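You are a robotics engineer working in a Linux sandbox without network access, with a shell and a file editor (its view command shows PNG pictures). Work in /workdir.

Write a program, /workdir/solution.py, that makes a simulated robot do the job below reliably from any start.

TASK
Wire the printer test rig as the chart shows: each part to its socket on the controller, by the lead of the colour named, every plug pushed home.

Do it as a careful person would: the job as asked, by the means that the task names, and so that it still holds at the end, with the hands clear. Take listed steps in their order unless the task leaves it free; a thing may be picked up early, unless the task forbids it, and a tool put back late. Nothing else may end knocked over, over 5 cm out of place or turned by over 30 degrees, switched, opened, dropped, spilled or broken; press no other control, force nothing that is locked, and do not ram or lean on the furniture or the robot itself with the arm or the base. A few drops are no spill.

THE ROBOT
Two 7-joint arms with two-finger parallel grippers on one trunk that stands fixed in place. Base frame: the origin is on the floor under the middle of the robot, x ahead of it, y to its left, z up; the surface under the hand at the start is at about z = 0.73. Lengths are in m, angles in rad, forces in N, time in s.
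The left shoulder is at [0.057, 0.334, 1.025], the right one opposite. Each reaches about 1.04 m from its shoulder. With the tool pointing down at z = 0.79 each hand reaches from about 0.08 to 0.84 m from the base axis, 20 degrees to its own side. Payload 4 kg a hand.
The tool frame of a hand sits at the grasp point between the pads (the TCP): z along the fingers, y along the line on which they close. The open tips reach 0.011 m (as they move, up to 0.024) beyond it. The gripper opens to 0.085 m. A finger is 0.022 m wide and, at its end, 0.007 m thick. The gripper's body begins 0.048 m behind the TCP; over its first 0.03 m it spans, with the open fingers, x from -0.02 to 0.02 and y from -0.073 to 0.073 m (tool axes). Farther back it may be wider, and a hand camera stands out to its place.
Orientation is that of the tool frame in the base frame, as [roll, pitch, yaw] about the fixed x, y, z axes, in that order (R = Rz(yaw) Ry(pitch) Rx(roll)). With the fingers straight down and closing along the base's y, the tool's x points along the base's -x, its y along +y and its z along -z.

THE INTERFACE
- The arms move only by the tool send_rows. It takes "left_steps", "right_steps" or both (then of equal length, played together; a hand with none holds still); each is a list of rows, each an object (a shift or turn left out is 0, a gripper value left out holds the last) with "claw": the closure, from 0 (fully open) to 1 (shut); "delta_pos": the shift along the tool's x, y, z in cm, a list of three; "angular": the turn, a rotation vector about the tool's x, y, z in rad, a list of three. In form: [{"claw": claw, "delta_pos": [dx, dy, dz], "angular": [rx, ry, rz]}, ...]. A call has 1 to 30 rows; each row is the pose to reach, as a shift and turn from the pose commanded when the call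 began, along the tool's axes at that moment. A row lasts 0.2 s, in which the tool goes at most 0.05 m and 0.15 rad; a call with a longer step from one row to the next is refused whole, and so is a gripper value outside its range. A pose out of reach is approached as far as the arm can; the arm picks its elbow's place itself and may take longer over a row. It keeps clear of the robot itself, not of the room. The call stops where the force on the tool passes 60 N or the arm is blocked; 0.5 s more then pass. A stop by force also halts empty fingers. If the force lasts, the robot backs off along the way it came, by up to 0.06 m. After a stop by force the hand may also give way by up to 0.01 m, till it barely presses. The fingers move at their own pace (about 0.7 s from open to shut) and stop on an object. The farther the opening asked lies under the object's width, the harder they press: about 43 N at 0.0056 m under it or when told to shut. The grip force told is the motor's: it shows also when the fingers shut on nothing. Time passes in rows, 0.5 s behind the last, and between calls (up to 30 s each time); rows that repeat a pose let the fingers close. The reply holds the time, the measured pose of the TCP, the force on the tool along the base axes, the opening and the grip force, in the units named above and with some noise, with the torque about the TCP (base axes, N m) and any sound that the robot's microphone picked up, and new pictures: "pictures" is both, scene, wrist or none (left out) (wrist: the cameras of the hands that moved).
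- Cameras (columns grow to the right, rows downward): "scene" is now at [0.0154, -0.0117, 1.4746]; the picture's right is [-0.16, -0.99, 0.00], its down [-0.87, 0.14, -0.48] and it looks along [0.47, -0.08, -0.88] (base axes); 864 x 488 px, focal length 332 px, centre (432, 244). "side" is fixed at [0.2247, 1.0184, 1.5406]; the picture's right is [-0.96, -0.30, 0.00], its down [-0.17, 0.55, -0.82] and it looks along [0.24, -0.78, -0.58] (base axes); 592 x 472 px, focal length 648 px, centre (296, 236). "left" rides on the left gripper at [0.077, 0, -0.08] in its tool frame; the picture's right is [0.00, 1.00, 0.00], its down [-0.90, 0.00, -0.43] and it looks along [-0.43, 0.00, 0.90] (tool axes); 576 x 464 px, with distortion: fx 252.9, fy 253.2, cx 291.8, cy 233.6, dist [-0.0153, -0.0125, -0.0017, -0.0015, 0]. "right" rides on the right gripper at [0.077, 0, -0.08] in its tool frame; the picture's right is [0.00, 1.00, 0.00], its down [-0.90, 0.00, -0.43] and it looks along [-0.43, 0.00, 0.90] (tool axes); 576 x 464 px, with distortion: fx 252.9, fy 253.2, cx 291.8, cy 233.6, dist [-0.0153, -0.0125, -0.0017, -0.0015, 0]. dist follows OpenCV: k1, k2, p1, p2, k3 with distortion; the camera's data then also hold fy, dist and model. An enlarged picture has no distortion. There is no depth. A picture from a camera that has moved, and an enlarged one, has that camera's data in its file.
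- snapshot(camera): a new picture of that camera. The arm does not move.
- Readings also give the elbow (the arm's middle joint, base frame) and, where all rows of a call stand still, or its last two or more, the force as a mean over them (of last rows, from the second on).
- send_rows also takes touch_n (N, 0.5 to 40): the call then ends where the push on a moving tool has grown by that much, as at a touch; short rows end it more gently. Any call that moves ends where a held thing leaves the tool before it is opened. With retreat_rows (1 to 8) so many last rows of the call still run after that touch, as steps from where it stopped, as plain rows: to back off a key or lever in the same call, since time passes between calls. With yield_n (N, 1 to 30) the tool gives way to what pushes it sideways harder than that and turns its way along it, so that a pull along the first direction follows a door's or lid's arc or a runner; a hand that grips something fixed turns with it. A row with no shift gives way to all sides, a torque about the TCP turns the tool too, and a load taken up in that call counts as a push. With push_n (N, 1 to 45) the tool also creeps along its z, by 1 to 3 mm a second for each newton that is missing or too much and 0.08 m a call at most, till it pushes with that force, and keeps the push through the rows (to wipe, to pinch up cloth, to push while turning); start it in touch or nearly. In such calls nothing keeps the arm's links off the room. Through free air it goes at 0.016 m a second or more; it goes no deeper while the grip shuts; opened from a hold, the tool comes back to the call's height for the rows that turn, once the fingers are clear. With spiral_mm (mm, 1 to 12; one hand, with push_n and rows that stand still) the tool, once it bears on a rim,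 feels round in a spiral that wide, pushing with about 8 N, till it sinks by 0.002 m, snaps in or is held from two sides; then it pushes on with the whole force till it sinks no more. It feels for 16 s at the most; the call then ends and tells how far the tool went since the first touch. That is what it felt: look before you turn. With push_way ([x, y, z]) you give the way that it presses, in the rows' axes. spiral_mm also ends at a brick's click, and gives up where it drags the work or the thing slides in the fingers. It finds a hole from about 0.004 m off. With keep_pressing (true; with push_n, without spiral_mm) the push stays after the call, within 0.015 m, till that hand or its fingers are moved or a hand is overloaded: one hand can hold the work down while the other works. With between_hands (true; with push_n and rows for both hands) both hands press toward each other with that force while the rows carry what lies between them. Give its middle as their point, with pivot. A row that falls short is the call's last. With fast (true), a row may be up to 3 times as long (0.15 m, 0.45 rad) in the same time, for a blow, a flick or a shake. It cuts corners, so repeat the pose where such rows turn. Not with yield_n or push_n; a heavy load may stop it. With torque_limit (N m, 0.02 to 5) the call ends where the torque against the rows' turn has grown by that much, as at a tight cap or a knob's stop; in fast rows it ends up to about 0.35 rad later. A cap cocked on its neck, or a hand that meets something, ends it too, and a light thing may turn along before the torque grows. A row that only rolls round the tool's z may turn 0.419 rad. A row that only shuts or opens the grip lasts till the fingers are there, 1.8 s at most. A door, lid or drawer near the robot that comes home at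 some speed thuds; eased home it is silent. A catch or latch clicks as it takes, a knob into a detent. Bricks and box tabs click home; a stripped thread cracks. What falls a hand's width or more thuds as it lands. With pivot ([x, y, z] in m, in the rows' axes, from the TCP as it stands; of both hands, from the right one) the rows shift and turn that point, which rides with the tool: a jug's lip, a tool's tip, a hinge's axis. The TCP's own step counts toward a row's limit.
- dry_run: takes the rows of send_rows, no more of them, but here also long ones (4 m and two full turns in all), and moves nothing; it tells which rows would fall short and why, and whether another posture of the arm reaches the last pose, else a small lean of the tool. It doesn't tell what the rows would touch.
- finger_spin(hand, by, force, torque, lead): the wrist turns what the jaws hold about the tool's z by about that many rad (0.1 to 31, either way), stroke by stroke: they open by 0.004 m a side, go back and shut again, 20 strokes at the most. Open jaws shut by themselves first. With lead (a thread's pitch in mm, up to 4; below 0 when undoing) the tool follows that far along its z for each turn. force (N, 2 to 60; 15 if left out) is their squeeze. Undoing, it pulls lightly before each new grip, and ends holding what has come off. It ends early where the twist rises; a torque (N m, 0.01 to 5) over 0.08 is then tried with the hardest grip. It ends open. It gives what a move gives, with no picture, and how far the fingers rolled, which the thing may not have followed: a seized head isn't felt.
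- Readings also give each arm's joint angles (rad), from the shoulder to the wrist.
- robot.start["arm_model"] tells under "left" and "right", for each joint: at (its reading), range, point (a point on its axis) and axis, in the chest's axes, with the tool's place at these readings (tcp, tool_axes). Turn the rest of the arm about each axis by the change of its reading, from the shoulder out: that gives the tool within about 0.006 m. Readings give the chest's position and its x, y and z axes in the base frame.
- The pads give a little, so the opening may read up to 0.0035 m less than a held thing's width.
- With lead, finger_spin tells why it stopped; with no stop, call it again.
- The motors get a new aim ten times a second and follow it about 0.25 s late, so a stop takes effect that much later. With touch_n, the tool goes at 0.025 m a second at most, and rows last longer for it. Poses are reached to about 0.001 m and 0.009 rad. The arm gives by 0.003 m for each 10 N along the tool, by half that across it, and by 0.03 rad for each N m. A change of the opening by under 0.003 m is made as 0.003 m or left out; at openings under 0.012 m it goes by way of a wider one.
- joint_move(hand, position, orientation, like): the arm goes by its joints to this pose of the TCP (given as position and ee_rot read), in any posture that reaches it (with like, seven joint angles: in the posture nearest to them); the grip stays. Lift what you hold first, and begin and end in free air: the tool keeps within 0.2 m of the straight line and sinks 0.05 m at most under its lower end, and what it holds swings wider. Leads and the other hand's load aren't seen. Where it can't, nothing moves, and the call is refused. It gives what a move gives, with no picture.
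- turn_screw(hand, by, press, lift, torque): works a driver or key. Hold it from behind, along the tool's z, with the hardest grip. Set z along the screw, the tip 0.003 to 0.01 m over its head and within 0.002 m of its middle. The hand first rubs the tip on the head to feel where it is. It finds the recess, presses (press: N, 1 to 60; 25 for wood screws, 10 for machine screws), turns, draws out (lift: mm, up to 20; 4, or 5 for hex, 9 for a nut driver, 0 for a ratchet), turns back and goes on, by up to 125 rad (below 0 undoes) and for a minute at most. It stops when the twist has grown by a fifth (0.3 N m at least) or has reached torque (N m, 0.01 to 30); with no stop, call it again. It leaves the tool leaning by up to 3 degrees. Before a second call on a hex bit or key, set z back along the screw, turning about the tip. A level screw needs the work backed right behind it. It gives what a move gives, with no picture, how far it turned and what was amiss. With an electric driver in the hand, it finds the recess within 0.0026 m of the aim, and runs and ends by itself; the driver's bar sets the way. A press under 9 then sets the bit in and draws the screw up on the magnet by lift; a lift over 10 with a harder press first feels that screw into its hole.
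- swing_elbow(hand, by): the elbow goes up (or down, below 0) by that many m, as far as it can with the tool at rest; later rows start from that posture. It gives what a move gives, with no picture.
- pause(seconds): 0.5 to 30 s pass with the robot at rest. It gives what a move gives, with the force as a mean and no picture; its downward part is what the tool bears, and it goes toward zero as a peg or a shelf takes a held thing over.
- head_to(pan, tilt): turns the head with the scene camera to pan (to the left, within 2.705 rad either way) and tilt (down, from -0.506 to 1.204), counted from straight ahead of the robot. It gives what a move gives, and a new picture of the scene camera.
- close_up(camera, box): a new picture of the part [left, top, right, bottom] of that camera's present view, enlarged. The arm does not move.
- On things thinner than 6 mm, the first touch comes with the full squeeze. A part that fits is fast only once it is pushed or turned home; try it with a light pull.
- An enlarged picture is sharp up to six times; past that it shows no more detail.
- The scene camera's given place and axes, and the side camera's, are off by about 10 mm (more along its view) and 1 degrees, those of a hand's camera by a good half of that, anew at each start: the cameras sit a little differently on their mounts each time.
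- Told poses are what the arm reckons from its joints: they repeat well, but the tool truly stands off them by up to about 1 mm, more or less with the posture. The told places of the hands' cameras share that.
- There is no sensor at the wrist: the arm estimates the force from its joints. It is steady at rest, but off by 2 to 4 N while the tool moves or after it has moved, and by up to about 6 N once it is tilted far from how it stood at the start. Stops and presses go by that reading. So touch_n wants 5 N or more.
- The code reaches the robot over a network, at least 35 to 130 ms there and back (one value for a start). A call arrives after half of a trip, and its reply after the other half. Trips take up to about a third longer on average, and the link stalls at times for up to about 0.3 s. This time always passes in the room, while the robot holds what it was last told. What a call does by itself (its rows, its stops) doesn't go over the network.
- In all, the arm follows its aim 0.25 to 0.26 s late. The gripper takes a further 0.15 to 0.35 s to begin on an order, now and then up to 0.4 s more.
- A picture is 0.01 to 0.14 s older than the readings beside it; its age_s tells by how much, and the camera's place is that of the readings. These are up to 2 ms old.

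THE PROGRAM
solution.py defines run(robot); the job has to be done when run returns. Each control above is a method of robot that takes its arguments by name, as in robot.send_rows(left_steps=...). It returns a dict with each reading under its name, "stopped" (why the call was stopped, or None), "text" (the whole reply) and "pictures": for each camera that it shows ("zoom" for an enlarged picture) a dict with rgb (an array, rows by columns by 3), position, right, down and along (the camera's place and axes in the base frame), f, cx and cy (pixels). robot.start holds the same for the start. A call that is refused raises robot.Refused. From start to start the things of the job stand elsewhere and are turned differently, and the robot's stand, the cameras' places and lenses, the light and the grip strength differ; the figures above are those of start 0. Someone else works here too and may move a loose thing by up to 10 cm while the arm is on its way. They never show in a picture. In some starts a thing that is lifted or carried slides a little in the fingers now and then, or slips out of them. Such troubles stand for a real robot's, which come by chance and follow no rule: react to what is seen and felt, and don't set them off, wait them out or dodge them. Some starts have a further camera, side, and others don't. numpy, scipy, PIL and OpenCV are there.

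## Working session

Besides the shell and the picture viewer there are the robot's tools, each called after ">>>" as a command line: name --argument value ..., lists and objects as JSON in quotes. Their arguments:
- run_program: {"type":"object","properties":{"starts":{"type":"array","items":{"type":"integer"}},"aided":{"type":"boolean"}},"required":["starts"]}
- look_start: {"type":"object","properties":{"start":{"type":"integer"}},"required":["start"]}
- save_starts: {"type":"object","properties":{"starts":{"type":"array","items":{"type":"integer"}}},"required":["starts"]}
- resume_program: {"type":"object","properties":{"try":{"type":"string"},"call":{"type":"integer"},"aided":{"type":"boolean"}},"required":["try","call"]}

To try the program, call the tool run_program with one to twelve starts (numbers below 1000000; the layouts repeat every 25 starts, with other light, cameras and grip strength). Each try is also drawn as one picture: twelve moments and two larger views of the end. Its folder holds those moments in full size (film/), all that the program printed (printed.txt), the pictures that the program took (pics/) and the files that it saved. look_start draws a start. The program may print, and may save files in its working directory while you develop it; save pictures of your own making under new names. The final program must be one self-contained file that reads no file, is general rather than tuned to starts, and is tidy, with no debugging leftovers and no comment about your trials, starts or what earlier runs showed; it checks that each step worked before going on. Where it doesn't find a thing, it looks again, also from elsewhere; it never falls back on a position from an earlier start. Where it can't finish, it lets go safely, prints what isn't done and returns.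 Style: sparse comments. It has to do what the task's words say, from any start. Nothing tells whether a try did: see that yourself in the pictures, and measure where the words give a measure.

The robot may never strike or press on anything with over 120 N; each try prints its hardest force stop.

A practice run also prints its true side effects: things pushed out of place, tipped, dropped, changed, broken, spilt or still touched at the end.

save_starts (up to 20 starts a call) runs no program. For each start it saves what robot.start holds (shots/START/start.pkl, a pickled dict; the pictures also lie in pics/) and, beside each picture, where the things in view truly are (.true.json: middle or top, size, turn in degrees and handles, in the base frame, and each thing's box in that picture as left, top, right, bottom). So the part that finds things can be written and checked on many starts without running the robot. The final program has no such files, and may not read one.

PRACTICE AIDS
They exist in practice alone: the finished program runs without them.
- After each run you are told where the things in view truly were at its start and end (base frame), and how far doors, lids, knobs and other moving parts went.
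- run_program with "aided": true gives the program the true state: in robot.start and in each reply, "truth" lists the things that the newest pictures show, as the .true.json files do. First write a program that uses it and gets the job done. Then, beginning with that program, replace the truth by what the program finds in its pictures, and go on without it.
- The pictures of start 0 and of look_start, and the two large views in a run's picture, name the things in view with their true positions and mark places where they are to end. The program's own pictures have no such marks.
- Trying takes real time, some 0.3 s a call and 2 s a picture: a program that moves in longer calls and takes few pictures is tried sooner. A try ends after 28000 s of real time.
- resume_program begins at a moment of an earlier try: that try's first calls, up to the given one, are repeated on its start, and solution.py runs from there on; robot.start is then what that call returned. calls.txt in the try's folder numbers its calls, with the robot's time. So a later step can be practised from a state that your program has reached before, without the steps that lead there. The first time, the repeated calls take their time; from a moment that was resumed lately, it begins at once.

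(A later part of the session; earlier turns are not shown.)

```bash
cd /workdir; cat src/p6_hand.py
```

```text
# ---------------------------------------------------------------- handling plugs

Grip = namedtuple('Grip', 'arm heading lean reversed')
Hold = namedtuple('Hold', 'grip plug table offset partner')

SPAN = 0.25
CARRY_HEIGHT = 0.062
STAND_OFF = 0.04
LOW_TIPS, HIGH_TIPS = 0.002, 0.0055
LEANS = (0.0, 0.1, -0.1, 0.2, -0.2, 0.3, -0.3, 0.4, -0.45, 0.5, -0.6, -0.8)
SOCKET_LEANS = [lean for lean in LEANS if lean >= -0.3]
TWISTS = (0.0, 0.2, -0.2, 0.38, -0.38, np.pi)
HAND_BULGES = np.array([[-0.045, 0, -0.135], [0.1, 0, -0.08], [0, 0.06, -0.06], [0, -0.06, -0.06]])
ROCKING = (0.05, 0.1, 0.15, 0.1, 0.05, 0.0, -0.05, -0.1, -0.05, 0.0)


def grasp_offset(lean, tips=LOW_TIPS):
    """From the middle of a plug lying flat to the TCP, in axes along the hand's heading."""
    height = tips + FINGER_REACH * np.cos(lean) + 0.011 * abs(np.sin(lean))
    back = 0.002 + (height - 0.009) * np.tan(lean) + 0.03 * np.clip(-lean, 0, 0.3)
    return np.array([-back, 0, height - HALF_BODY[2]])


def span(points, partner):
    """How far apart the cable's ends are with a plug at these points, facing the rig."""
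    between = points - partner.position + 0.021 * (direction(partner.heading) - direction(0))
    return np.linalg.norm(between[..., :2], axis=-1)


def is_seated(plug):
    return plug.position[2] > 0.02


class Handler(Bench):
    """Moves one plug at a time, to a free spot or into its socket. Points and plugs are in the rig frame."""

    def __init__(self, robot):
        super().__init__(robot)
        self.sighted = self.held = None
        self.proud = set()

    def hand_at(self, grip, point, offset, turn=0.0):
        """The hand's pose for a plug at `point`, turned by `turn` since it was gripped."""
        heading = grip.heading + turn
        return Pose(self.rig.world(point) + turned(heading) @ offset, heading, grip.lean)

    def turn_to_rig(self, grip):
        return wrap(self.rig.heading - grip.heading + np.pi * grip.reversed)

    def flight(self, grip, offset, plug, partner, goal):
        """The way to above the goal: high, so that the cable hangs clear, but not so high as to tauten it."""
        poses, turn = [], self.turn_to_rig(grip)
        for share in np.linspace(0, 1, 6):
            point = plug.position + share * (np.asarray(goal) - plug.position)
            point[0] = min(point[0], -0.075) if share else point[0]
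            across = span(point, partner)
            height = min(np.sqrt(max(SPAN ** 2 - across ** 2, 0)), 0.18 if is_seated(partner) else min(across, 0.13))
            points = [[*point[:2], z] for z in np.linspace(max(height, CARRY_HEIGHT), CARRY_HEIGHT, 8)]
            points += [[x, point[1], CARRY_HEIGHT] for x in np.arange(point[0], -STAND_OFF, 0.01) if share]
            choices = [self.hand_at(grip, p, offset, share * turn) for p in points]
            in_reach = (p for p in choices if np.linalg.norm(grip.arm.wrist(p)) < WRIST_REACH - 0.01)
            poses.append(next(in_reach, choices[-1]))
        return poses + [self.hand_at(grip, [min(goal[0], -STAND_OFF), goal[1], CARRY_HEIGHT], offset, turn)]

    def strain(self, grip, points, margin=0.0):
        """How awkward it is, in moves, to have a plug on the table at these points in this grip."""
        arm, pose = grip.arm, self.hand_at(grip, points, grasp_offset(grip.lean))
        poses = pose, withdrawn(pose, 0.085), raised(pose, 0.055)
        stretch = np.max([np.linalg.norm(arm.wrist(p), axis=-1) for p in poses], 0)
        cramp = np.abs(grip.heading - arm.middle_heading(pose))
        cost = 8 * np.maximum(stretch - 0.68, 0) + np.maximum(cramp - 2.7, 0) + 0.05 * stretch
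        cost += max(grip.lean, -1.5 * grip.lean) / 3
        return np.where((stretch + margin < WRIST_REACH) & (cramp < 3.3), cost, np.inf)

    def overhang(self, grip, points):
        """A cost for how far the hand or its camera would then stand out over the rig."""
        pose = self.hand_at(grip, points, grasp_offset(grip.lean))
        bulge = np.max(HAND_BULGES @ hand_axes(*pose[1:]).T @ self.rig.axes[:, 0])
        return 60 * np.maximum(self.rig.local(pose.position)[..., 0] + bulge, 0)

    def grips(self, plug):
        """The ways to take this plug, as (cost, grip)."""
        found = []
        for twist in TWISTS:
            for arm, pose in self.attitudes(plug.position, [plug.heading + twist], LEANS):
                grip = Grip(arm, pose.heading, pose.lean, twist > 1)
                cost = self.strain(grip, plug.position) + self.overhang(grip, plug.position) + min(abs(twist), 0.6)
                found.append((cost, grip))
        return [pair for pair in found if np.isfinite(pair[0])]

    def way_to(self, goal, grip, offset, plug, partner):
        end = self.hand_at(grip, goal + [0.01 * (goal[2] > 0.02), 0, 0], offset, self.turn_to_rig(grip))
        return self.flight(grip, offset, plug, partner, goal) + [end]

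    def can_take(self, grip, plug, way):
        take = self.hand_at(grip, plug.position, grasp_offset(grip.lean))
        return grip.arm.reaches([*self.route(grip.arm, withdrawn(take, 0.085)), take, *way])

    def can_bring(self, hold, goal):
        return hold.grip.arm.reaches(self.way_to(goal, hold.grip, hold.offset, hold.plug, hold.partner), slack=0.005)

    def sight(self, grip, plug):
        """Hovers over the plug and makes sure that it still lies where it was seen."""
        arm = grip.arm
        hover = withdrawn(self.hand_at(grip, plug.position, grasp_offset(grip.lean)), 0.085)
        arm.go(*self.route(arm, hover), opening=0.085)
        view, near = self.map_around(arm, plug.position, 0.11)
        table = near.table[tuple(near.index(plug.position).astype(int))]
        guesses = [plug] + [p for p in near.plugs[plug.colour] if apart(p, plug) < 0.03]
        fitted = max((fit_plug([view], self.rig, table, guess) for guess in guesses), key=lambda p: p.score)
        if fitted.score < 0.45 or apart(fitted, plug) > 0.035:
            raise Missing(f'the {plug.colour} plug is not where it was seen')
        if abs(wrap(fitted.heading - plug.heading)) > 0.6:
            self.sighted = fitted
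            raise Trouble(f'the {plug.colour} plug points another way')
        return fitted, table, near

    def view_plug(self, arm, point, *also):
        return arm.look(self.rig.world(np.vstack([point + box_corners((-0.032, 0.032), (-0.03, 0.03), [0]), *also])))

    def measure(self, arm, plug, table):
        """Fits the plug under the hand; unless it plainly lies flat, with a second picture from the side."""
        view, above = self.view_plug(arm, plug.position), arm.pose
        plug = fit_plug([view], self.rig, table, plug)
        if plug.score > 0.85 and not plug.pitch:
            return plug
        for shift in sorted((0.06 * arm.axes[:, 1], -0.06 * arm.axes[:, 1]), key=lambda s: s @ self.rig.axes[:, 0]):
            aside = above._replace(position=above.position + shift + 0.03 * UP)
            if self.rig.local(aside.position)[0] < -0.03 and arm.reaches([aside]):
                print(f'  mono {plug.position.round(4)} h {plug.heading:.2f} p {plug.pitch:.2f} r {plug.roll:.2f} score {plug.score:.2f}')  # DBG
                arm.go(raised(above, 0.03), aside)
                guess = plug._replace(position=seen_at(view, self.rig, plug.position, 0.014))
                plug = fit_plug([view, self.view_plug(arm, guess.position)], self.rig, table, guess)
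                arm.go(raised(above, 0.03))
                break
        return plug

    def matched(self, grip, twist, plug):
        """The grip adjusted to how the plug really lies, as far as the arm can follow."""
        square = grip._replace(heading=grip.heading + wrap(self.rig.heading + plug.heading + twist - grip.heading))
        level = square._replace(lean=grip.lean - plug.pitch * np.cos(twist))
        for choice in (level, square):
            take = self.hand_at(choice, plug.position, grasp_offset(choice.lean))
            if grip.arm.reaches([raised(take, 0.04), take]):
                return choice
        return grip

    def pick(self, grip, plug, partner, insist):
        arm, twist = grip.arm, wrap(grip.heading - self.rig.heading - plug.heading)
        plug, table, near = self.sight(grip, plug)
        arm.go(raised(self.hand_at(grip, plug.position, grasp_offset(grip.lean)), 0.04), opening=0.05, touch_n=10)
        plug = self.measure(arm, plug, table)
        to_plugs, to_cables = near.room_beside(plug)
        print(f'  pick {plug.colour} {plug.position.round(4)} h {plug.heading:.2f} p {plug.pitch:.2f} r {plug.roll:.2f} score {plug.score:.2f} room {to_plugs.round(3)} {to_cables.round(3)} {arm.side} lean {grip.lean} twist {twist:.2f}')  # DBG
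        if plug.score < 0.45:
            raise Trouble(f'the {plug.colour} plug was not made out')
        if not insist and (to_plugs.min() < 0.018 or to_cables.min() < 0.005):
            raise Hemmed(f'there is no room beside the {plug.colour} plug')
        grip = self.matched(grip, twist, plug)
        across = plug_axes(self.rig.heading + plug.heading - grip.heading, plug.pitch, plug.roll)[1]
        width = np.ptp(BODY @ across) + 0.002 * abs(twist)
        opening = np.clip(2 * (min(to_plugs.min(), to_cables.min()) - 0.0095), width + 0.007, width + 0.013)
        tips = HIGH_TIPS if to_cables.min() < opening / 2 + 0.008 else LOW_TIPS
        if on_side(plug) and not WIRING[plug.colour][0].round:
            tips = 0.009
        take = self.hand_at(grip, [*plug.position[:2], HALF_BODY[2] + clearance(plug)], grasp_offset(grip.lean, tips))
        arm.go(raised(take, 0.026), opening=opening, touch_n=10)
        arm.grip(opening)
        if arm.move(take, touch_n=6) and arm.position[2] > take.position[2] + 0.003:
            arm.move(raised(take, 0.04))
            raise Hemmed(f'the fingers met something beside the {plug.colour} plug')
        arm.grip(0.0)
        self.sighted = None
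        return self.confirm_hold(grip, plug, partner, table)

    def confirm_hold(self, grip, plug, partner, table):
        """Measures the plug between the shut fingers. The hold's lean and offset are those that make it level."""
        arm, view = grip.arm, self.view_plug(grip.arm, plug.position)
        squared = plug._replace(heading=wrap(arm.heading - self.rig.heading + np.pi * grip.reversed),
                                roll=np.pi / 2 * (arm.opening < 0.016))
        plug = squared._replace(position=plug.position + (clearance(plug) - clearance(squared)) * UP, score=0.0)
        sights = plug_masks([view], self.rig, table, plug)
        if sights:
            plug = refine(sights, self.rig, plug, [0.01, 0.01, 0, 0.1, 0, 0])
        pitch = -plug.pitch if grip.reversed else plug.pitch
        offset = (arm.position - self.rig.world(plug.position)) @ plug_axes(arm.heading, pitch)
        print(f'  grip open {arm.opening} F {arm.force} offset {(offset * 1000).round(1)} score {plug.score:.2f} dh {wrap(plug.heading + self.rig.heading - arm.heading):.3f}')  # DBG
        if not 0.011 < arm.opening < 0.0205 or plug.score < 0.35:
            self.let_go(arm)
            raise Trouble(f'the {plug.colour} plug was not gripped')
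        self.held = Hold(grip._replace(lean=grip.lean + pitch), plug, table, offset, partner)
        return self.held

    def let_go(self, arm):
        self.held = None
        arm.grip(0.028)
        arm.move(raised(arm.pose, 0.05))

    def holding(self, hold, point):
        return self.hand_at(hold.grip, point, hold.offset, self.turn_to_rig(hold.grip))

    def check_hold(self, hold):
        if hold.grip.arm.opening < 0.011:
            self.let_go(hold.grip.arm)
            raise Trouble(f'the {hold.plug.colour} plug slipped out of the fingers')

    def carry(self, hold, goal):
        arm = hold.grip.arm
        reason = arm.move(*self.flight(hold.grip, hold.offset, hold.plug, hold.partner, goal), touch_n=10)
        print('  carried', reason, arm.force, arm.opening)  # DBG
        self.check_hold(hold)
        if reason:
            self.put_back(hold)
            raise Hemmed(f'the {hold.plug.colour} lead was held up on the way')

    def put_back(self, hold):
        arm = hold.grip.arm
        here = self.rig.local(arm.position)
        way = self.flight(hold.grip, hold.offset, hold.plug, hold.partner, here)[:-1]
        ceiling = arm.position[2] + 0.06
        way = [p._replace(position=np.r_[p.position[:2], min(p.position[2], ceiling)]) for p in way[::-1]]
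        arm.move(*way, step=0.02)
        self.set_down(arm, self.hand_at(hold.grip, hold.plug.position, hold.offset))

    def set_down(self, arm, pose):
        arm.move(raised(pose, 0.015), step=0.02)
        arm.move(raised(pose, 0.0007), touch_n=5)
        self.let_go(arm)

    def lay(self, hold, spot):
        print('  lay', spot[:2].round(3))  # DBG
        self.carry(hold, spot)
        self.set_down(hold.grip.arm, self.holding(hold, [*spot[:2], HALF_BODY[2 - on_side(hold.plug)]]))

    def hop(self, grip, offset, start, end):
        """The way that lifts a plug only just over its neighbours, and lays it down as `end`."""
        turn = wrap(self.rig.heading + end.heading - grip.heading + np.pi * grip.reversed)
        down = self.hand_at(grip, end.position, offset, turn)
        return [raised(self.hand_at(grip, start.position, offset), 0.03), raised(down, 0.03), down]

    def line_up(self, hold, socket):
        """Holds the plug before its socket and measures both in one picture. Returns the hole and the hold as seen."""
        arm, stand = hold.grip.arm, np.array([-STAND_OFF, socket.y, socket.z])
        arm.move(self.holding(hold, stand), step=0.015)
        self.check_hold(hold)
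        hole = np.array([0, socket.y, socket.z])
        view = self.view_plug(arm, stand + [0.004, 0, 0], hole + 0.015 * UP)
        seen = find_socket(view, self.rig, socket, 0.006)
        if seen is not None:
            hole = seen_at(view, self.rig, seen, socket.z)
        middle = arm.position - turned(arm.heading) @ hold.offset
        mask = lead_mask(view, hold.table, middle, plug_axes(arm.heading), hold.plug.colour)
        if mask is not None:
            def place(x):
                axes = plug_axes(arm.heading + x[4], x[3], hold.plug.roll)
                return [part @ axes.T + middle + turned(arm.heading) @ x[:3] for part in (BODY, BOOT)]

            x, share = fit_outline([(view, mask)], place, np.zeros(5), [0.004, 0.002, 0.0002, 0.01, 0.03],
                                   [0.006, 0.004, 0.003, 0.002, 0.002])
            print(f'  line up {socket.name} seen {seen is not None} hole {((hole - [0, socket.y, socket.z]) * 1000).round(1)} slid {(x * 1000).round(1)} share {share:.2f}')  # DBG
            if share > 0.6:
                hold = hold._replace(offset=hold.offset - x[:3])
        return hole, hold

    def press(self, arm, tip, gap, length, rounds=2):
        """Pushes the plug's tip, `gap` before its hole, in by short steps; eases side loads and rocks it if it sticks.

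        Returns whether it snapped home, and how deep it went.
        """
        rest, axes, pivot = arm.force, arm.axes, arm.axes.T @ (tip - arm.position)
        nudge = lambda shift, pitch: arm.nudge(self.rig.axes @ shift, self.rig.axes[:, 1] * pitch, pivot)
        eased, aim, tilt, rocks, history, snapped = np.zeros(3), 0.0, 0.0, [], [], False
        while True:
            moved = (arm.position + arm.axes @ pivot - tip) @ self.rig.axes
            force = (arm.force - rest) @ self.rig.axes
            depth, load = moved[0] - gap, -force[0]
            history.append((depth, load, aim))
            gone, grown, _ = np.subtract(history[-1], history[-3:][0])
            stalled = grown < 1.5 and gone < 0.0015
            stuck = load > 40 or (load > 24 and stalled) or (load > 16 and depth < length - 0.0065)
            if gone > 0.002:
                rocks = []
            if snapped or (load > 13 and depth < 0.002) or (stuck and not rocks and not rounds) or len(history) > 60:
                break
            if stuck and not rocks:
                rocks, rounds = [aim - np.copysign(1, moved[2]) * r for r in ROCKING], rounds - 1
            step = 0.0 if stuck else 0.002
            aim = rocks.pop(0) if rocks else aim
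            pitch = Rotation.from_matrix(arm.axes @ axes.T).as_rotvec() @ self.rig.axes[:, 1]
            turn = np.clip(tilt + aim - pitch, aim - 0.07, aim + 0.03) - tilt
            ease = np.clip(eased + 0.0001 * (force - np.clip(force, -2, 2)) * [0, 1, 1], -0.003, 0.003) - eased
            snapped = 'snap' in nudge(ease + [step, 0, 0], turn)['text']
            eased, tilt = eased + ease, tilt + turn
        print('  press', snapped, ' '.join(f'{d * 1000:.1f}/{f:.0f}' + (f'/{a:.2f}' if a else '') for d, f, a in history[2:]), force.round(0), (moved * 1000).round(1), (eased * 1000).round(1), round(tilt, 3))  # DBG
        for _ in range(4):
            if load > 3:
                nudge([-min(0.0004 * load, 0.012), 0, 0] - 0.5 * eased, aim - tilt)
                eased, tilt, load = 0.5 * eased, aim, (rest - arm.force) @ self.rig.axes[:, 0]
        return snapped, depth

    def insert(self, hold, socket):
        arm, gap, length = hold.grip.arm, 0.002, tip_length(socket)
        self.carry(hold, seat(socket))
        hole, hold = self.line_up(hold, socket)
        for dy, dz in ((0, 0), (0, 3), (0, -3), (2.5, 0), (-2.5, 0), (0, 6), (0, -6)):
            tip = hole + [-gap, dy / 1000, dz / 1000]
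            pose = self.holding(hold, tip - [HALF_BODY[0] + length, 0, 0])
            arm.move(pose, step=0.01)
            arm.move(pose)
            self.check_hold(hold)
            snapped, depth = self.press(arm, self.rig.world(tip) + arm.position - pose.position, gap, length)
            if snapped or depth > length - 0.006:
                self.seated.add(socket)
                self.let_go(arm)
                self.secure(arm, socket, hold.plug.colour, hold.table, snapped)
                return
            back = arm.position - direction(self.rig.heading) * (max(depth, 0) + 0.004)
            arm.move(arm.pose._replace(position=back), step=0.005)
            if depth > 0.002:
                break
        arm.move(self.holding(hold, [-STAND_OFF, socket.y, CARRY_HEIGHT]), step=0.02)
        self.put_back(hold)
        raise Trouble(f'the {hold.plug.colour} plug did not go into the {socket.name} socket')

    def secure(self, arm, socket, colour, table, snapped=True):
        """Checks from above that the plug is home; if it stands out, takes it again and pushes."""
        for lean in (0.3, 0.5, 0.1, None):
            gap = gap_at(self.view_plug(arm, seat(socket)), self.rig, table, socket, colour)
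            if gap is None:
                self.seated.discard(socket)
                raise Trouble(f'the {colour} plug is not in the {socket.name} socket')
            if gap < (0.0024 if snapped or lean is None else 0.0015):
                self.proud.discard(socket)
                return
            self.proud.add(socket)
            if lean is None:
                break
            middle = seat(socket) - [gap, 0, 0]
            turn = wrap(self.rig.heading - arm.heading)
            takes = [self.hand_at(Grip(arm, arm.heading, v, False), middle, grasp_offset(v), turn)
                     for v in sorted(SOCKET_LEANS, key=lambda v: abs(v - lean))]
            take = next((pose for pose in takes if arm.reaches([raised(pose, 0.04), pose])), None)
            if take is not None:
                arm.go(raised(take, 0.04), opening=0.028)
                if not arm.move(take, touch_n=8):
                    arm.grip(0.0)
                    tip = middle + [HALF_BODY[0] + tip_length(socket), 0, 0]
                    snapped |= self.press(arm, self.rig.world(tip), -tip[0], tip_length(socket), int(lean != 0.3))[0]
                self.let_go(arm)
        raise Trouble(f'the {colour} plug in the {socket.name} socket is not home')

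    def roll_flat(self, hold, spot, way):
        """Tips a plug that is held on its side past its balance, and lets it fall flat. False if out of reach."""
        arm, middle = hold.grip.arm, np.array([*spot[:2], 0.0125])
        upright = self.holding(hold, middle)
        tilt = Rotation.from_rotvec(0.8 * way * direction(upright.heading))
        centre = self.rig.world(middle)
        tilted = upright._replace(position=centre + tilt.apply(upright.position - centre), roll=0.8 * way)
        there = self.flight(hold.grip, hold.offset, hold.plug, hold.partner, spot)
        if not arm.reaches([*there, raised(tilted, 0.04), tilted, withdrawn(tilted, 0.04)]):
            return False
        self.carry(hold, spot)
        arm.go(raised(tilted, 0.04), raised(tilted, 0.015), step=0.02)
        arm.move(tilted, touch_n=5)
        arm.grip(0.02)
        self.held = None
        arm.move(withdrawn(arm.pose, 0.04), raised(withdrawn(arm.pose, 0.04), 0.04), step=0.01)
        return True

    def tug(self, point, heading, drag):
        """Pinches the cable that runs through a point along a heading, and drags it. False if out of reach."""
        for arm, tips in self.attitudes([*point[:2], 0.001], (heading, heading + np.pi), LEANS):
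            low = raised(withdrawn(tips, FINGER_REACH), 0.011 * abs(np.sin(tips.lean)))
            end = low._replace(position=low.position + self.rig.axes @ drag + 0.004 * UP)
            if self.approach(arm, raised(low, 0.06), low, end, raised(end, 0.05)):
                break
        else:
            return False
        arm.go(raised(low, 0.035), opening=0.024, touch_n=10)
        arm.grip(0.024)
        arm.move(low, touch_n=5)
        arm.grip(0.0)
        held = 0.001 < arm.opening < 0.02
        print('  tug', point.round(3), round(heading, 2), drag.round(3), arm.opening, (arm.position - low.position).round(4))  # DBG
        if held:
            arm.move(raised(low, 0.004), end, touch_n=7)
        self.let_go(arm)
        if not held:
            raise Trouble('a cable was not gripped')
        return True
```

```bash
cd /workdir; cat src/p4_plugs.py; diff tmp/src_run25/p7_plan.py src/p7_plan.py | head -120; ls tmp; cat tmp/build.sh tmp/lg.sh
```

```text
# ---------------------------------------------------------------- the leads

HUES = {'red': 2, 'orange': 25, 'yellow': 52, 'green': 132, 'blue': 218, 'purple': 262}
HALF_BODY = np.array([0.013, 0.009, 0.007])
CABLE = 0.31
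CELL = 0.001

Plug = namedtuple('Plug', 'colour position heading pitch roll score', defaults=(0.0, 0.0, 0.0, 1.0))


def plug_shape():
    """The rounded body and the cable's boot, as convex point clouds; x points to the tip."""
    ball = box_corners(*[(0, 1)] * 3)[1:]
    ball /= np.linalg.norm(ball, axis=1)[:, None]
    body = (box_corners(*[(-1, 1)] * 3)[:, None] * (HALF_BODY - 0.002 + 0.002 * ball)).reshape(-1, 3)
    ring = np.array([[0, np.cos(a), np.sin(a)] for a in np.arange(12) * np.pi / 6])
    return body, np.vstack([0.0045 * ring - [0.013, 0, 0], 0.003 * ring - [0.021, 0, 0]])


BODY, BOOT = plug_shape()
TIP = box_corners((0.013, 0.026), (-0.006, 0.006), (-0.004, 0.004))
GLINT_ZONE = box_corners((-0.03, 0.008), (-0.016, 0.016), (0, 0.007))
CABLE_STUB = box_corners((-0.033, -0.021), (-0.002, 0.002), (-0.003, 0.001))
FIXTURES = [box_corners((-0.023, 0.084), (-0.36, 0.36), (0, 0.012)), CONTROLLER,
            box_corners((0.012, 0.042), (-0.33, -0.3), (0.05, 0.09))] + [
    box_corners((0, 0.045), (s.y - 0.021, s.y + 0.021), (0.012, 0.062)) for s in SOCKETS if abs(s.y) > 0.126]


def plug_axes(heading, pitch=0.0, roll=0.0):
    return Rotation.from_euler('ZYX', [heading, pitch, roll]).as_matrix()


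def on_side(plug):
    return abs(np.sin(plug.roll)) > 0.7


def clearance(plug):
    """How far the plug's body is off the table."""
    return plug.position[2] + np.min(BODY @ plug_axes(*plug[2:5])[2])


def apart(plug, other):
    return np.linalg.norm((plug.position - other.position)[:2])


def same(plug, other):
    return plug.colour == other.colour and apart(plug, other) < 0.025


def chroma(image):
    """Colourfulness as a complex number whose angle is the hue."""
    r, g, b = np.moveaxis(image, -1, 0)
    return (r - (g + b) / 2 + 0.866j * (g - b)) / (image.max(-1) + 0.15)


def developed(view, blur):
    """The picture without the roll-off that washes out sunlit colours, and each channel's share of its white."""
    raw = cv2.GaussianBlur(view.rgb.astype(np.float32), (0, 0), blur)
    return np.where(raw > 200, 200 + 55 * np.arctanh(np.maximum(raw - 200, 0) / 56.5), raw), raw / raw.max()


def tint_of(relative, level):
    """Chroma from channels relative to the table's. Sunlight clips red, then green, which must not pass for a hue."""
    relative, clipped = relative.copy(), np.clip((level - 0.87) / 0.05, 0, 1)
    for n in (1, 0):
        relative[..., n] += clipped[..., n] * np.maximum(relative[..., n + 1] - relative[..., n], 0)
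    return chroma(relative)


def glints(level):
    """A soft mask of what is nearly white, and brighter than the table is anywhere."""
    return np.clip((np.median(level, -1) - max(np.percentile(level[..., 1], 80) + 0.03, 0.81)) / 0.06, 0, 1)


def hue_gap(tint, colour):
    return np.abs(wrap(np.angle(tint) - np.radians(HUES[colour])))


def seat(socket):
    return np.array([-HALF_BODY[0], socket.y, socket.z])


def tip_length(socket):
    return 0.01 if socket.round else 0.013


def large_pieces(mask):
    pieces = cv2.connectedComponents(cv2.morphologyEx(mask.astype(np.uint8), cv2.MORPH_OPEN, np.ones((2, 2))))[1]
    return np.where(np.bincount(pieces.ravel())[pieces] > 70, pieces, 0)


class TableMap:
    """The table in front of the rig as seen from above, a millimetre to a cell, with the cells of each lead."""

    def __init__(self, views, rig, xs, ys, seated=()):
        self.rig, self.eye = rig, rig.local(views[0].position)
        self.cells = grid(np.arange(*xs, CELL), np.arange(*ys, CELL), [HALF_BODY[2]])
        points = rig.world(self.cells)
        self.image, self.level = np.zeros((2, *self.cells.shape), np.float32)
        self.seen = np.zeros(self.cells.shape[:2], bool)
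        for view in views:
            inside = view.covers(points, 1)
            blur = max(0.5, CELL * view.f / self.eye[2] / 3)
            for layer, source in zip((self.image, self.level), developed(view, blur)):
                layer[inside] = view.sample(points, source)[inside]
            self.seen |= inside
        fixtures = FIXTURES + [1.15 * BODY + seat(s) for s in seated]
        self.seen &= ~cv2.dilate(self.silhouette(fixtures), np.ones((7, 7))).astype(bool)
        self.usual = np.median(self.image[self.seen], 0) if self.seen.any() else np.full(3, 128.0)
        self.table = self.table_colour(self.usual)
        self.masks = self.colour_masks()
        self.leads = {c: large_pieces(m > 0.5) > 0 for c, m in self.masks.items()}
        self.plugs = {c: self.find_plugs(c) for c in HUES}

    def table_colour(self, usual):
        plain = self.seen & (np.abs(chroma(self.image / usual)) < 0.17) & (self.image[..., 1] > 0.45 * usual[1])
        weight = cv2.erode(plain.astype(np.float32), np.ones((3, 3)))[..., None]
        total = cv2.blur(cv2.blur(np.dstack([self.image * weight, weight]), (31, 31)), (31, 31))
        return (total[..., :3] + 0.01 * usual) / (total[..., 3:] + 0.01)

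    def colour_masks(self):
        """A soft mask for each colour. Where sunlight turns orange yellow, or yellow white, the cells around decide."""
        relative = self.image / self.table
        tint = np.where(self.seen, tint_of(relative, self.level), 0)
        nearest, strength = np.argmin([hue_gap(tint, c) for c in HUES], 0), np.clip((np.abs(tint) - 0.1) / 0.1, 0, 1)
        orange, yellow = (list(HUES).index(c) for c in ('orange', 'yellow'))
        warm, clipped = np.isin(nearest, (orange, yellow)), self.level[..., 0] > 0.92
        _, green, blue = relative.transpose(2, 0, 1)
        bleached = clipped & (self.level[..., 1] < 0.97) & (blue > 0.65 * green) & (green < 1.2)
        votes = np.where((nearest == yellow) & ~bleached, 1, -1) * np.where(clipped, 0.2, 1) * warm * (strength == 1)
        votes = cv2.GaussianBlur(votes, (0, 0), 6)
        nearest = np.where(warm & clipped, np.where(votes > 0, yellow, orange), nearest)
        white = (glints(self.level) > 0.5) & (green > 1.12) & (votes > 0.002) & (warm | (strength < 0.5)) & self.seen
        return {c: np.where(white, n == yellow, strength * (nearest == n)).astype(np.float32)
                for n, c in enumerate(HUES)}

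    def index(self, points):
        return (np.asarray(points)[..., :2] - self.cells[0, 0, :2]) / CELL

    def silhouette(self, parts, corner=(0, 0), shape=None):
        out = np.zeros(shape or self.seen.shape, np.uint8)
        for part in parts:
            rays = part - self.eye
            flat = self.eye + rays * (HALF_BODY[2] - self.eye[2]) / np.minimum(rays[:, 2:], -0.01)
            hull = cv2.convexHull(np.round((self.index(flat) - corner)[:, ::-1] * 8).astype(np.int32))
            cv2.fillConvexPoly(out, hull, 1, shift=3)
        return out

    def cover(self, plug, parts=(BODY, BOOT), **window):
        return self.silhouette([p @ turned(plug.heading).T + plug.position for p in parts], **window)

    def match_plug(self, colour, mask, cell):
        """The best placing of a plug's silhouette on the mask near the given cell."""
        half, slack = 45, 8
        padded = np.pad((mask - 0.5) * self.seen, half + slack).astype(np.float32)
        patch = padded[cell[0]:cell[0] + 2 * (half + slack) + 1, cell[1]:cell[1] + 2 * (half + slack) + 1]
        window, best = {'corner': cell - half, 'shape': (2 * half + 1,) * 2}, None
        for heading in np.arange(-np.pi, np.pi, np.pi / 24):
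            plug = Plug(colour, self.cells[tuple(cell)], heading)
            body, whole, tip = (self.cover(plug, p, **window) for p in ([BODY], [BODY, BOOT, CABLE_STUB], [TIP]))
            rim = cv2.dilate(body, np.ones((9, 9))) & ~cv2.dilate(whole, np.ones((2, 2)))
            template = (whole + 1.5 * (whole - body)) * (1 - tip) - rim
            scores = cv2.matchTemplate(patch, template.astype(np.float32), cv2.TM_CCORR) * 2 / np.abs(template).sum()
            if best is None or scores.max() > best.score:
                shift = (np.array(np.unravel_index(scores.argmax(), scores.shape)) - slack) * CELL
                best = plug._replace(position=plug.position + [*shift, 0], score=float(scores.max()))
        return best

    def find_plugs(self, colour):
        """The loose plugs of a colour, in the rig frame, the clearest first."""
        mask, found = self.masks[colour].copy(), []
        for _ in range(5):
            bulk = cv2.GaussianBlur(mask, (0, 0), 5)
            if bulk.max() < 0.5:
                break
            cell = np.array(np.unravel_index(bulk.argmax(), bulk.shape))
            plug = self.match_plug(colour, mask, cell)
            mask *= 1 - cv2.dilate(self.cover(plug), np.ones((5, 5)))
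            if plug.score > 0.4:
                found.append(plug)
        return sorted(found, key=lambda p: -p.score)

    def inside(self, colour, points):
        """How deep points lie inside the loop of a lead; below zero outside."""
        cells = np.argwhere(self.leads[colour]).astype(np.float32)
        loop = cv2.convexHull(cells if len(cells) else np.full((1, 2), -1e4, np.float32))
        depth = lambda at: cv2.pointPolygonTest(loop, at.tolist(), True)
        return np.apply_along_axis(depth, -1, self.index(points)) * CELL

    def bodies(self, plugs):
        return sum((self.cover(p, (BODY, BOOT, TIP)) for p in plugs), 0 * self.seen) > 0

    def crossings(self, upper, lower):
        """The points at which the cable of one lead breaks the line of another."""
        pieces = large_pieces(self.leads[lower])
        near = sum(cv2.dilate((pieces == n).astype(np.uint8), np.ones((19, 19))) for n in np.unique(pieces)[1:])
        plugs = ndimage.binary_dilation(self.bodies(self.plugs[upper]), iterations=3)
        return self.cells[(near > 1) & self.leads[upper] & ~plugs]

    def lies_on(self, upper, lower):
        return len(self.crossings(upper, lower)) >= 15

    def traps(self, upper, lower):
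        """Whether one lead lies on another so that a plug of either is caught inside the other's loop."""
        caught = any(self.inside(a, p.position) > -0.01
                     for a, b in ((upper, lower), (lower, upper)) for p in self.plugs[b])
        return caught and self.lies_on(upper, lower)

    def foreign(self, colour):
        return np.any([m for c, m in self.leads.items() if c != colour], 0)

    def beneath(self, colours):
        """The cells over which these leads may pass, if they are off the table."""
        cables = sum((self.leads[c] for c in colours), 0.0 * self.seen)
        shown = (self.eye + (self.cells - self.eye) * (HALF_BODY[2] - self.eye[2]) / (z - self.eye[2])
                 for z in np.arange(0.007, 0.03, 0.005))
        return sum(self.read(cables, at) for at in shown) > 0.5

    def read(self, image, points):
        at = self.index(points)
        return ndimage.map_coordinates(image, at.reshape(-1, 2).T, order=1).reshape(at.shape[:-1])

    def room(self, colour):
        """Each cell's distance from the other leads and from what is out of sight."""
        return ndimage.distance_transform_edt(self.seen & ~self.foreign(colour)) * CELL

    def count(self, colours, xs, ys):
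        """How many cells of these leads lie in boxes, given as arrays of their lower and upper bounds."""
        total = cv2.integral(sum((self.leads[c] for c in colours), 0 * self.seen).astype(np.uint8))
        cell = lambda n, bounds: np.clip((np.array(bounds) - self.cells[0, 0, n]) / CELL, 0, self.seen.shape[n])
        (x0, x1), (y0, y1) = cell(0, xs).astype(int), cell(1, ys).astype(int)
        return total[x1, y1] - total[x0, y1] - total[x1, y0] + total[x0, y0]

    def trace(self, plug, step=0.008):
        """Points along the cable, from this plug on for as long as it can be followed."""
        own = cv2.GaussianBlur(self.leads[plug.colour].astype(np.float32), (0, 0), 1.5)
        likely = own + 0.3 * (self.foreign(plug.colour) | ~self.seen)
        heading, lost = plug.heading + np.pi, 0
        rays = plug.position - 0.021 * direction(plug.heading) - self.eye
        points = [self.eye + rays * (HALF_BODY[2] - self.eye[2]) / rays[2]]
        while len(points) < CABLE / step and lost < 4:
            ahead = lambda bend: points[-1] + np.linspace(0.5, 2, 6)[:, None] * step * direction(heading + bend)
            heading += max(np.linspace(-0.7, 0.7, 15), key=lambda b: self.read(likely, ahead(b)).mean() - 0.2 * b ** 2)
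            points.append(points[-1] + step * direction(heading))
            lost = 0 if self.read(own, points[-1]) > 0.3 else lost + 1
        return np.array(points[:len(points) - lost])

    def room_beside(self, plug):
        """How far it is from the plug's axis to the next plug, and to the next cable: (left, right) for each."""
        solid = self.bodies(p for p in itertools.chain(*self.plugs.values())
                            if apart(p, plug) > 0.012 and not same(p, plug))
        own = self.leads[plug.colour] & ~cv2.dilate(self.cover(plug), np.ones((11, 11))).astype(bool)
        along, across, _ = np.moveaxis((self.cells - plug.position) @ turned(plug.heading), -1, 0)
        beside = np.abs(along + 0.002) < 0.015
        room = lambda cells, side: np.min(side * across[cells & beside & (side * across > -0.002)], initial=0.06)
        return [np.array([room(cells, 1), room(cells, -1)]) for cells in (solid, self.foreign(plug.colour) | own)]


def lead_mask(view, table, centre, axes, colour):
    """A soft mask of the colour and glints shown where the plug is expected; None if that is not its colour."""
    image, level = developed(view, 1.0)
    inside, around = (view.region(points @ axes.T + centre) for points in (0.8 * BODY, GLINT_ZONE))
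    tint = tint_of(image / table, level)
    glint = glints(level) * around * (2 * np.sum(level[inside].max(-1) > 0.85) > inside.sum())
    yellowed = (colour == 'orange') & (level[..., 0] > 0.95) & (hue_gap(tint, 'yellow') < 0.4)
    own = ((hue_gap(tint, colour) < 0.4) | yellowed) & (np.abs(tint) > 0.1)
    least = 0.3 * max(inside.sum(), 50)
    bleached = colour == 'yellow' and np.sum(glint[inside]) >= least and np.sum(own[around]) > 20
    if np.sum(own[inside]) < least and not bleached:
        return None
    own &= inside if np.sum(own[inside]) >= least else around
    tint *= np.exp(-1j * np.angle(tint[own].sum()))
    strength = tint.real - 2 * np.maximum(np.abs(tint.imag) - 0.02, 0) * np.clip((0.96 - level[..., 1]) / 0.06, 0, 1)
    return np.clip(np.maximum(strength / max(np.percentile(strength[own], 30), 0.1), glint), 0, 1).astype(np.float32)


def plug_masks(views, rig, table, plug):
    """(view, mask) pairs for the views that show this plug."""
    centre, axes = rig.world(plug.position), plug_axes(rig.heading + plug.heading)
    masks = [lead_mask(view, table, centre, axes, plug.colour) for view in views]
    return [(view, mask) for view, mask in zip(views, masks) if mask is not None]


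def refine(sights, rig, plug, spread):
    """Fits a plug's pose, as far as `spread` frees it; its score becomes the share of its outline that is found."""
    place = lambda x: [rig.world(p @ plug_axes(*x[3:]).T + x[:3]) for p in (BODY, BOOT)]
    x, share = fit_outline(sights, place, [*plug.position, *plug[2:5]], spread,
                           [0.008, 0.008, 0.006, 0.004, 0.004, 0.003, 0.002, 0.002, 0.002])
    return Plug(plug.colour, x[:3], *x[3:], share)


def fit_plug(views, rig, table, plug):
    """The pose of a loose plug: flat on the table if that explains its outline, else tilted or raised."""
    sights = plug_masks(views, rig, table, plug)
    if not sights:
        return plug._replace(score=0.0)
    at_height = lambda p, z: p._replace(position=seen_at(sights[0][0], rig, p.position, z))
    flats = [at_height(plug, z)._replace(pitch=0.0, roll=roll)
             for z, roll in ((HALF_BODY[2], 0), (HALF_BODY[1], np.pi / 2))]
    flat = max((refine(sights, rig, p, [0.01, 0.01, 0, 0.4, 0, 0]) for p in flats), key=lambda p: p.score)
    if flat.score > 0.9:
        return flat
    starts = [at_height(flat, z)._replace(pitch=pitch, roll=roll) for (z, pitch), roll
              in itertools.product(((0.009, 0), (0.012, 0.3), (0.019, 0), (0.028, 0)), (0, 0.6, -0.6, np.pi / 2))]
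    free = max((refine(sights, rig, p, [0.02, 0.02, 0.02, 0.4, 0.5, 0.6]) for p in starts), key=lambda p: p.score)
    if free.score < flat.score + 0.06 + 0.3 * max(0.9 - free.score, 0):
        return flat
    resting = free.position[2] - clearance(free)
    return at_height(free, resting) if clearance(free) < (0.0035 if len(sights) == 1 else 0) else free


def gap_at(view, rig, table, socket, colour):
    """How far the plug in a socket stands out; None if no plug of this colour is seen in it."""
    middle = seat(socket) - [0.003, 0, 0]
    mask = lead_mask(view, table, rig.world(middle), plug_axes(rig.heading), colour)
    if mask is None:
        return None
    fits = []
    for roll in (0, np.pi / 2) if socket.round else (0,):
        place = lambda x: [rig.world(p @ plug_axes(0, 0, roll).T + middle + [*x, 0]) for p in (BODY, BOOT)]
        searches = [0.009, 0.007, 0.005, 0.004, 0.003, 0.002]
        fits.append(fit_outline([(view, mask)], place, [0, 0], [0.01, 0.003], searches))
    (back, aside), share = max(fits, key=lambda fit: fit[1])
    print(f'  gap {socket.name} {3 - back * 1000:.1f} {aside * 1000:.1f} {share:.2f}')  # DBG
    return 0.003 - back if share > 0.38 and abs(aside) < 0.003 and back > -0.009 else None
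150a151,153
>     def times_laid(self, colour):
>         return sum(c == colour for c, _ in self.laid)
> 
202c205,206
<         move = next((m for m in plan.moves()[:25] if self.can_take(m.grip, m.plug, partner(m.plug), m.goal)), None)
---
>         way = lambda m: self.way_to(m.goal, m.grip, grasp_offset(m.grip.lean), m.plug, partner(m.plug))
>         move = next((m for m in plan.moves()[:25] if self.can_take(m.grip, m.plug, way(m))), None)
235a240,284
>     def hook(self, *pair):
>         """If two loops are hooked into each other, the plug that is uppermost at their first crossing.
> 
>         Returns it as it lies and as it would lie in the other loop, ahead of or behind that one's plugs; else None.
>         """
>         both_ways = pair, pair[::-1]
>         if not all(len(self.loose[a]) == 2 and self.map.lies_on(a, b) for a, b in both_ways):
>             return None
>         over = {a: self.map.crossings(a, b) for a, b in both_ways}
>         nearest = lambda plug, colour: np.linalg.norm(over[colour] - plug.position, axis=1).min()
>         free = [(p, b) for a, b in both_ways for p in self.loose[a] if nearest(p, a) < nearest(p, b)]
>         plug, other = min(free, key=lambda f: nearest(f[0], f[0].colour), default=(None, None))
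>         if plug is None or self.map.inside(other, plug.position) > 0.005:
>             return None
>         x, y, _ = sum(direction(p.heading) for p in self.loose[other])
>         heading, ahead, anchor = np.arctan2(y, x), np.arange(-0.08, 0.08, 0.002), over[other].mean(0)
>         spots = np.mean([p.position for p in self.loose[other]], 0) + ahead[:, None] * direction(heading)
>         pull = np.linalg.norm(spots - anchor, axis=1) - np.linalg.norm(plug.position - anchor)
>         cost = np.maximum(pull, -4 * pull) + 4 * np.maximum(0.035 - np.abs(ahead), 0) + (spots[:, 0] > -0.055)
>         return plug, plug._replace(position=spots[cost.argmin()], heading=heading)
> 
>     def unhook(self):
>         """Lifts a hooked plug into the other loop, which then merely lies on top. Returns False if there is none."""
>         for plug, laid in filter(None, (self.hook(*pair) for pair in itertools.combinations(self.loose, 2))):
>             if self.tries(plug) > 5 or self.times_laid(plug.colour) > 5:
>                 continue
>             for cost, grip in sorted(self.grips(plug), key=lambda pair: pair[0] + 0.3 * self.tries(plug, pair[1])):
>                 if self.can_take(grip, plug, self.hop(grip, grasp_offset(grip.lean), plug, laid)):
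>                     break
>             else:
>                 continue
>             self.attempt = Move(cost, plug, grip, laid.position, None)
>             print(f'{plug.colour}: from {plug.position[:2].round(3)} hop to {laid.position[:2].round(3)} h {laid.heading:.2f} call {self.robot.n}')  # DBG
>             if self.tries(plug) % 2 and self.loosen(plug):
>                 self.failed.append(self.attempt)
>                 return True
>             hold = self.pick(grip, plug, max(self.loose[plug.colour], key=lambda p: apart(p, plug)), insist=True)
>             *way, down = self.hop(hold.grip, hold.offset, hold.plug, laid)
>             grip.arm.go(*way, touch_n=10)
>             self.check_hold(hold)
>             self.set_down(grip.arm, down)
>             self.laid.append((plug.colour, laid.position))
>             return True
>         return False
> 
237c286,289
<         """The order of the leads in which the fewest plugs are covered, or passed over, by an earlier lead."""
---
>         """The order of the leads in which the fewest plugs are covered, or passed over, by an earlier lead.
> 
>         A lead that is begun comes first, unless it keeps failing.
>         """
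249c301,302
<             return parked + sum(clash[pair] for pair in itertools.combinations(order, 2)) + 100 * begun
---
>             balky = sum(n * (sum(m.plug.colour == c for m in self.failed) > 14) for n, c in enumerate(order))
>             return parked + sum(clash[pair] for pair in itertools.combinations(order, 2)) + 100 * begun - 200 * balky
255c308
<         if len(self.loose[colour]) < 2 or sum(c == colour for c, _ in self.laid) > 5:
---
>         if len(self.loose[colour]) < 2 or self.times_laid(colour) > 5:
331a385,386
>         if self.unhook():
>             return
a.png
b.png
base.py
build.sh
c.png
cases.pkl
cases.py
col.py
e1.py
e2.py
e3.py
e5.py
ed.py
eq.py
ev.py
ev2.py
fin.py
fin0.py
fin_before.py
final.sh
geo.py
he0.npy
lg.py
lg.sh
lib.py
lib_old.py
lib_prev.py
long.py
low.py
m0.png
m1.png
mk.py
mksv.py
mont.py
o1.txt
o2.txt
old.pkl
om.py
ov.py
ov2.py
pr.py
q1.py
q2.py
q3.py
q4.py
q5.py
q6.py
q7.py
q8.py
rect.py
rect2.py
rect3.py
rect4.py
rl.py
sfm.py
sh.py
sheet.py
src_before_tidy
src_run25
src_v1
src_v2
src_v3
st.py
sv.pkl
sv.py
t1.py
t10.py
t11.py
t12.py
t13.py
t14.py
t15.py
t16.py
t17.py
t18.py
t19.py
t2.py
t20.py
t21.py
t22.py
t23.py
t24.py
t25.py
t26.py
t27.py
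t28.py
t29.py
t3.py
t30.py
t4.py
t6.py
t7.py
t8.py
t9.py
x.py
#!/bin/bash
# build.sh extra... : library parts + extra + harness -> solution.py ; library alone -> tmp/lib.py
cd /workdir; cat src/p[0-9]*.py > tmp/lib.py; cat tmp/lib.py "$@" src/dev.py > solution.py
#!/bin/bash
# lg.sh run [pattern] [width]
d=$(python3 -c "a,b='$1'.split('_');print(f'/workdir/runs/{int(a):03d}_start{b}')")
grep -E "${2:-: from|press|TROUBLE|tug|Trace|Error|stopped}" $d/out.txt | sed -e 's/; the commanded pose.*//' -e 's/the force on the tool changed by as much as was asked/TOUCH/' | cut -c1-${3:-250}
```

```bash
cd /workdir/tmp; bash lg.sh 27_106 "from|TROUBLE|hop|tug" 200 | head -70
```

```text
blue: from [-0.106 -0.135] hop to [-0.059 -0.207] h -0.07 call 43
orange: from [-0.151  0.169] to [-0.21  0.15] cost 2.23 call 62 order rgbpyo
orange: from [-0.134  0.241] to [-0.19  0.21] cost 1.41 call 82 order rgbpyo
red: from [-0.117  0.002] to controller X cost 2.53 call 102 order rgbpyo
red: from [-0.095  0.096] to X motor cost 1.06 call 136 order rgbpyo
green: from [-0.212  0.281] to Y motor cost 2.89 call 172 order gbpyo
green: from [-0.153  0.35 ] to controller Y cost 1.32 call 207 order gbpyo
blue: from [-0.061 -0.206] to [-0.07 -0.12] cost 4.48 call 245 order bpyo
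blue: from [-0.067 -0.119] hop to [-0.059 -0.204] h -0.00 call 265
blue: from [-0.123 -0.053] to [-0.09  -0.015] cost 6.13 call 284 order bpyo
blue: from [-0.065 -0.201] to [-0.13 -0.09] cost 3.68 call 304 order bpyo
blue: from [-0.109 -0.001] to controller FAN cost 2.49 call 324 order bpyo
blue: from [-0.065 -0.055] to fan cost 1.33 call 360 order bpyo
yellow: from [-0.15  -0.293] to Z motor cost 2.42 call 399 order ypo
yellow: from [-0.172 -0.355] to controller Z cost 1.30 call 449 order ypo
purple: from [-0.144 -0.016] to controller FEED cost 2.69 call 487 order po
purple: from [-0.077  0.014] to feed motor cost 1.26 call 522 order po
TROUBLE the purple lead was held up on the way call 543 
purple: from [-0.098 -0.039] to feed motor cost 1.06 call 547 order po
TROUBLE the purple lead was held up on the way call 568 
purple: from [-0.112 -0.058] to feed motor cost 1.06 call 572 order po
TROUBLE the purple plug was not gripped call 588 
purple: from [-0.111 -0.058] to feed motor cost 1.13 call 594 order po
TROUBLE the purple plug was not gripped call 610 
purple: from [-0.112 -0.059] to feed motor cost 1.16 call 614 order po
TROUBLE the purple plug was not gripped call 630 
purple: from [-0.113 -0.059] to feed motor cost 1.19 call 636 order po
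TROUBLE the purple plug was not gripped call 652 
purple: from [-0.114 -0.059] to feed motor cost 1.26 call 656 order po
TROUBLE the purple plug was not gripped call 672 
purple: from [-0.115 -0.059] to feed motor cost 1.06 call 678 order po
TROUBLE the purple plug was not gripped call 694 
purple: from [-0.117 -0.058] to feed motor cost 1.13 call 698 order po
TROUBLE the purple plug was not gripped call 714 
purple: from [-0.118 -0.058] to feed motor cost 1.16 call 720 order po
TROUBLE the purple plug was not gripped call 736 
purple: from [-0.119 -0.059] to feed motor cost 1.19 call 740 order po
TROUBLE the purple plug was not gripped call 756 
purple: from [-0.12  -0.058] to feed motor cost 1.29 call 762 order po
TROUBLE the purple plug was not gripped call 778 
purple: from [-0.121 -0.058] to feed motor cost 1.06 call 782 order po
TROUBLE the purple plug was not gripped call 798 
purple: from [-0.122 -0.059] to feed motor cost 1.60 call 804 order po
TROUBLE the purple plug was not gripped call 820 
purple: from [-0.123 -0.059] to feed motor cost 1.13 call 824 order po
TROUBLE the purple plug was not gripped call 840 
purple: from [-0.124 -0.059] to feed motor cost 1.16 call 844 order po
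TROUBLE the purple plug was not gripped call 860 
purple: from [-0.125 -0.059] to feed motor cost 1.19 call 866 order po
TROUBLE the purple plug was not gripped call 882 
orange: from [-0.197  0.137] to [-0.21 -0.03] cost 4.50 call 886 order op
orange: from [-0.202  0.162] to [-0.21   0.045] cost 3.48 call 906 order op
orange: from [-0.211 -0.031] to controller HEAT cost 2.42 call 926 order op
orange: from [-0.183  0.055] to heater cost 1.86 call 960 order op
purple: from [-0.125 -0.059] to feed motor cost 1.26 call 994 order p
TROUBLE the purple plug was not gripped call 1010 
purple: from [-0.126 -0.059] to feed motor cost 1.57 call 1014 order p
TROUBLE the purple plug was not gripped call 1030 
purple: from [-0.127 -0.058] to feed motor cost 1.93 call 1036 order p
TROUBLE the purple plug was not gripped call 1052 
purple: from [-0.125 -0.064] to feed motor cost 1.06 call 1056 order p
TROUBLE the purple plug was not gripped call 1072 
purple: from [-0.126 -0.064] to feed motor cost 1.13 call 1078 order p
TROUBLE the purple plug was not gripped call 1094 
purple: from [-0.127 -0.064] to feed motor cost 1.46 call 1098 order p
TROUBLE the purple plug was not gripped call 1114 
purple: from [-0.13  -0.063] to feed motor cost 1.16 call 1118 order p
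TROUBLE the purple plug was not gripped call 1134 
```

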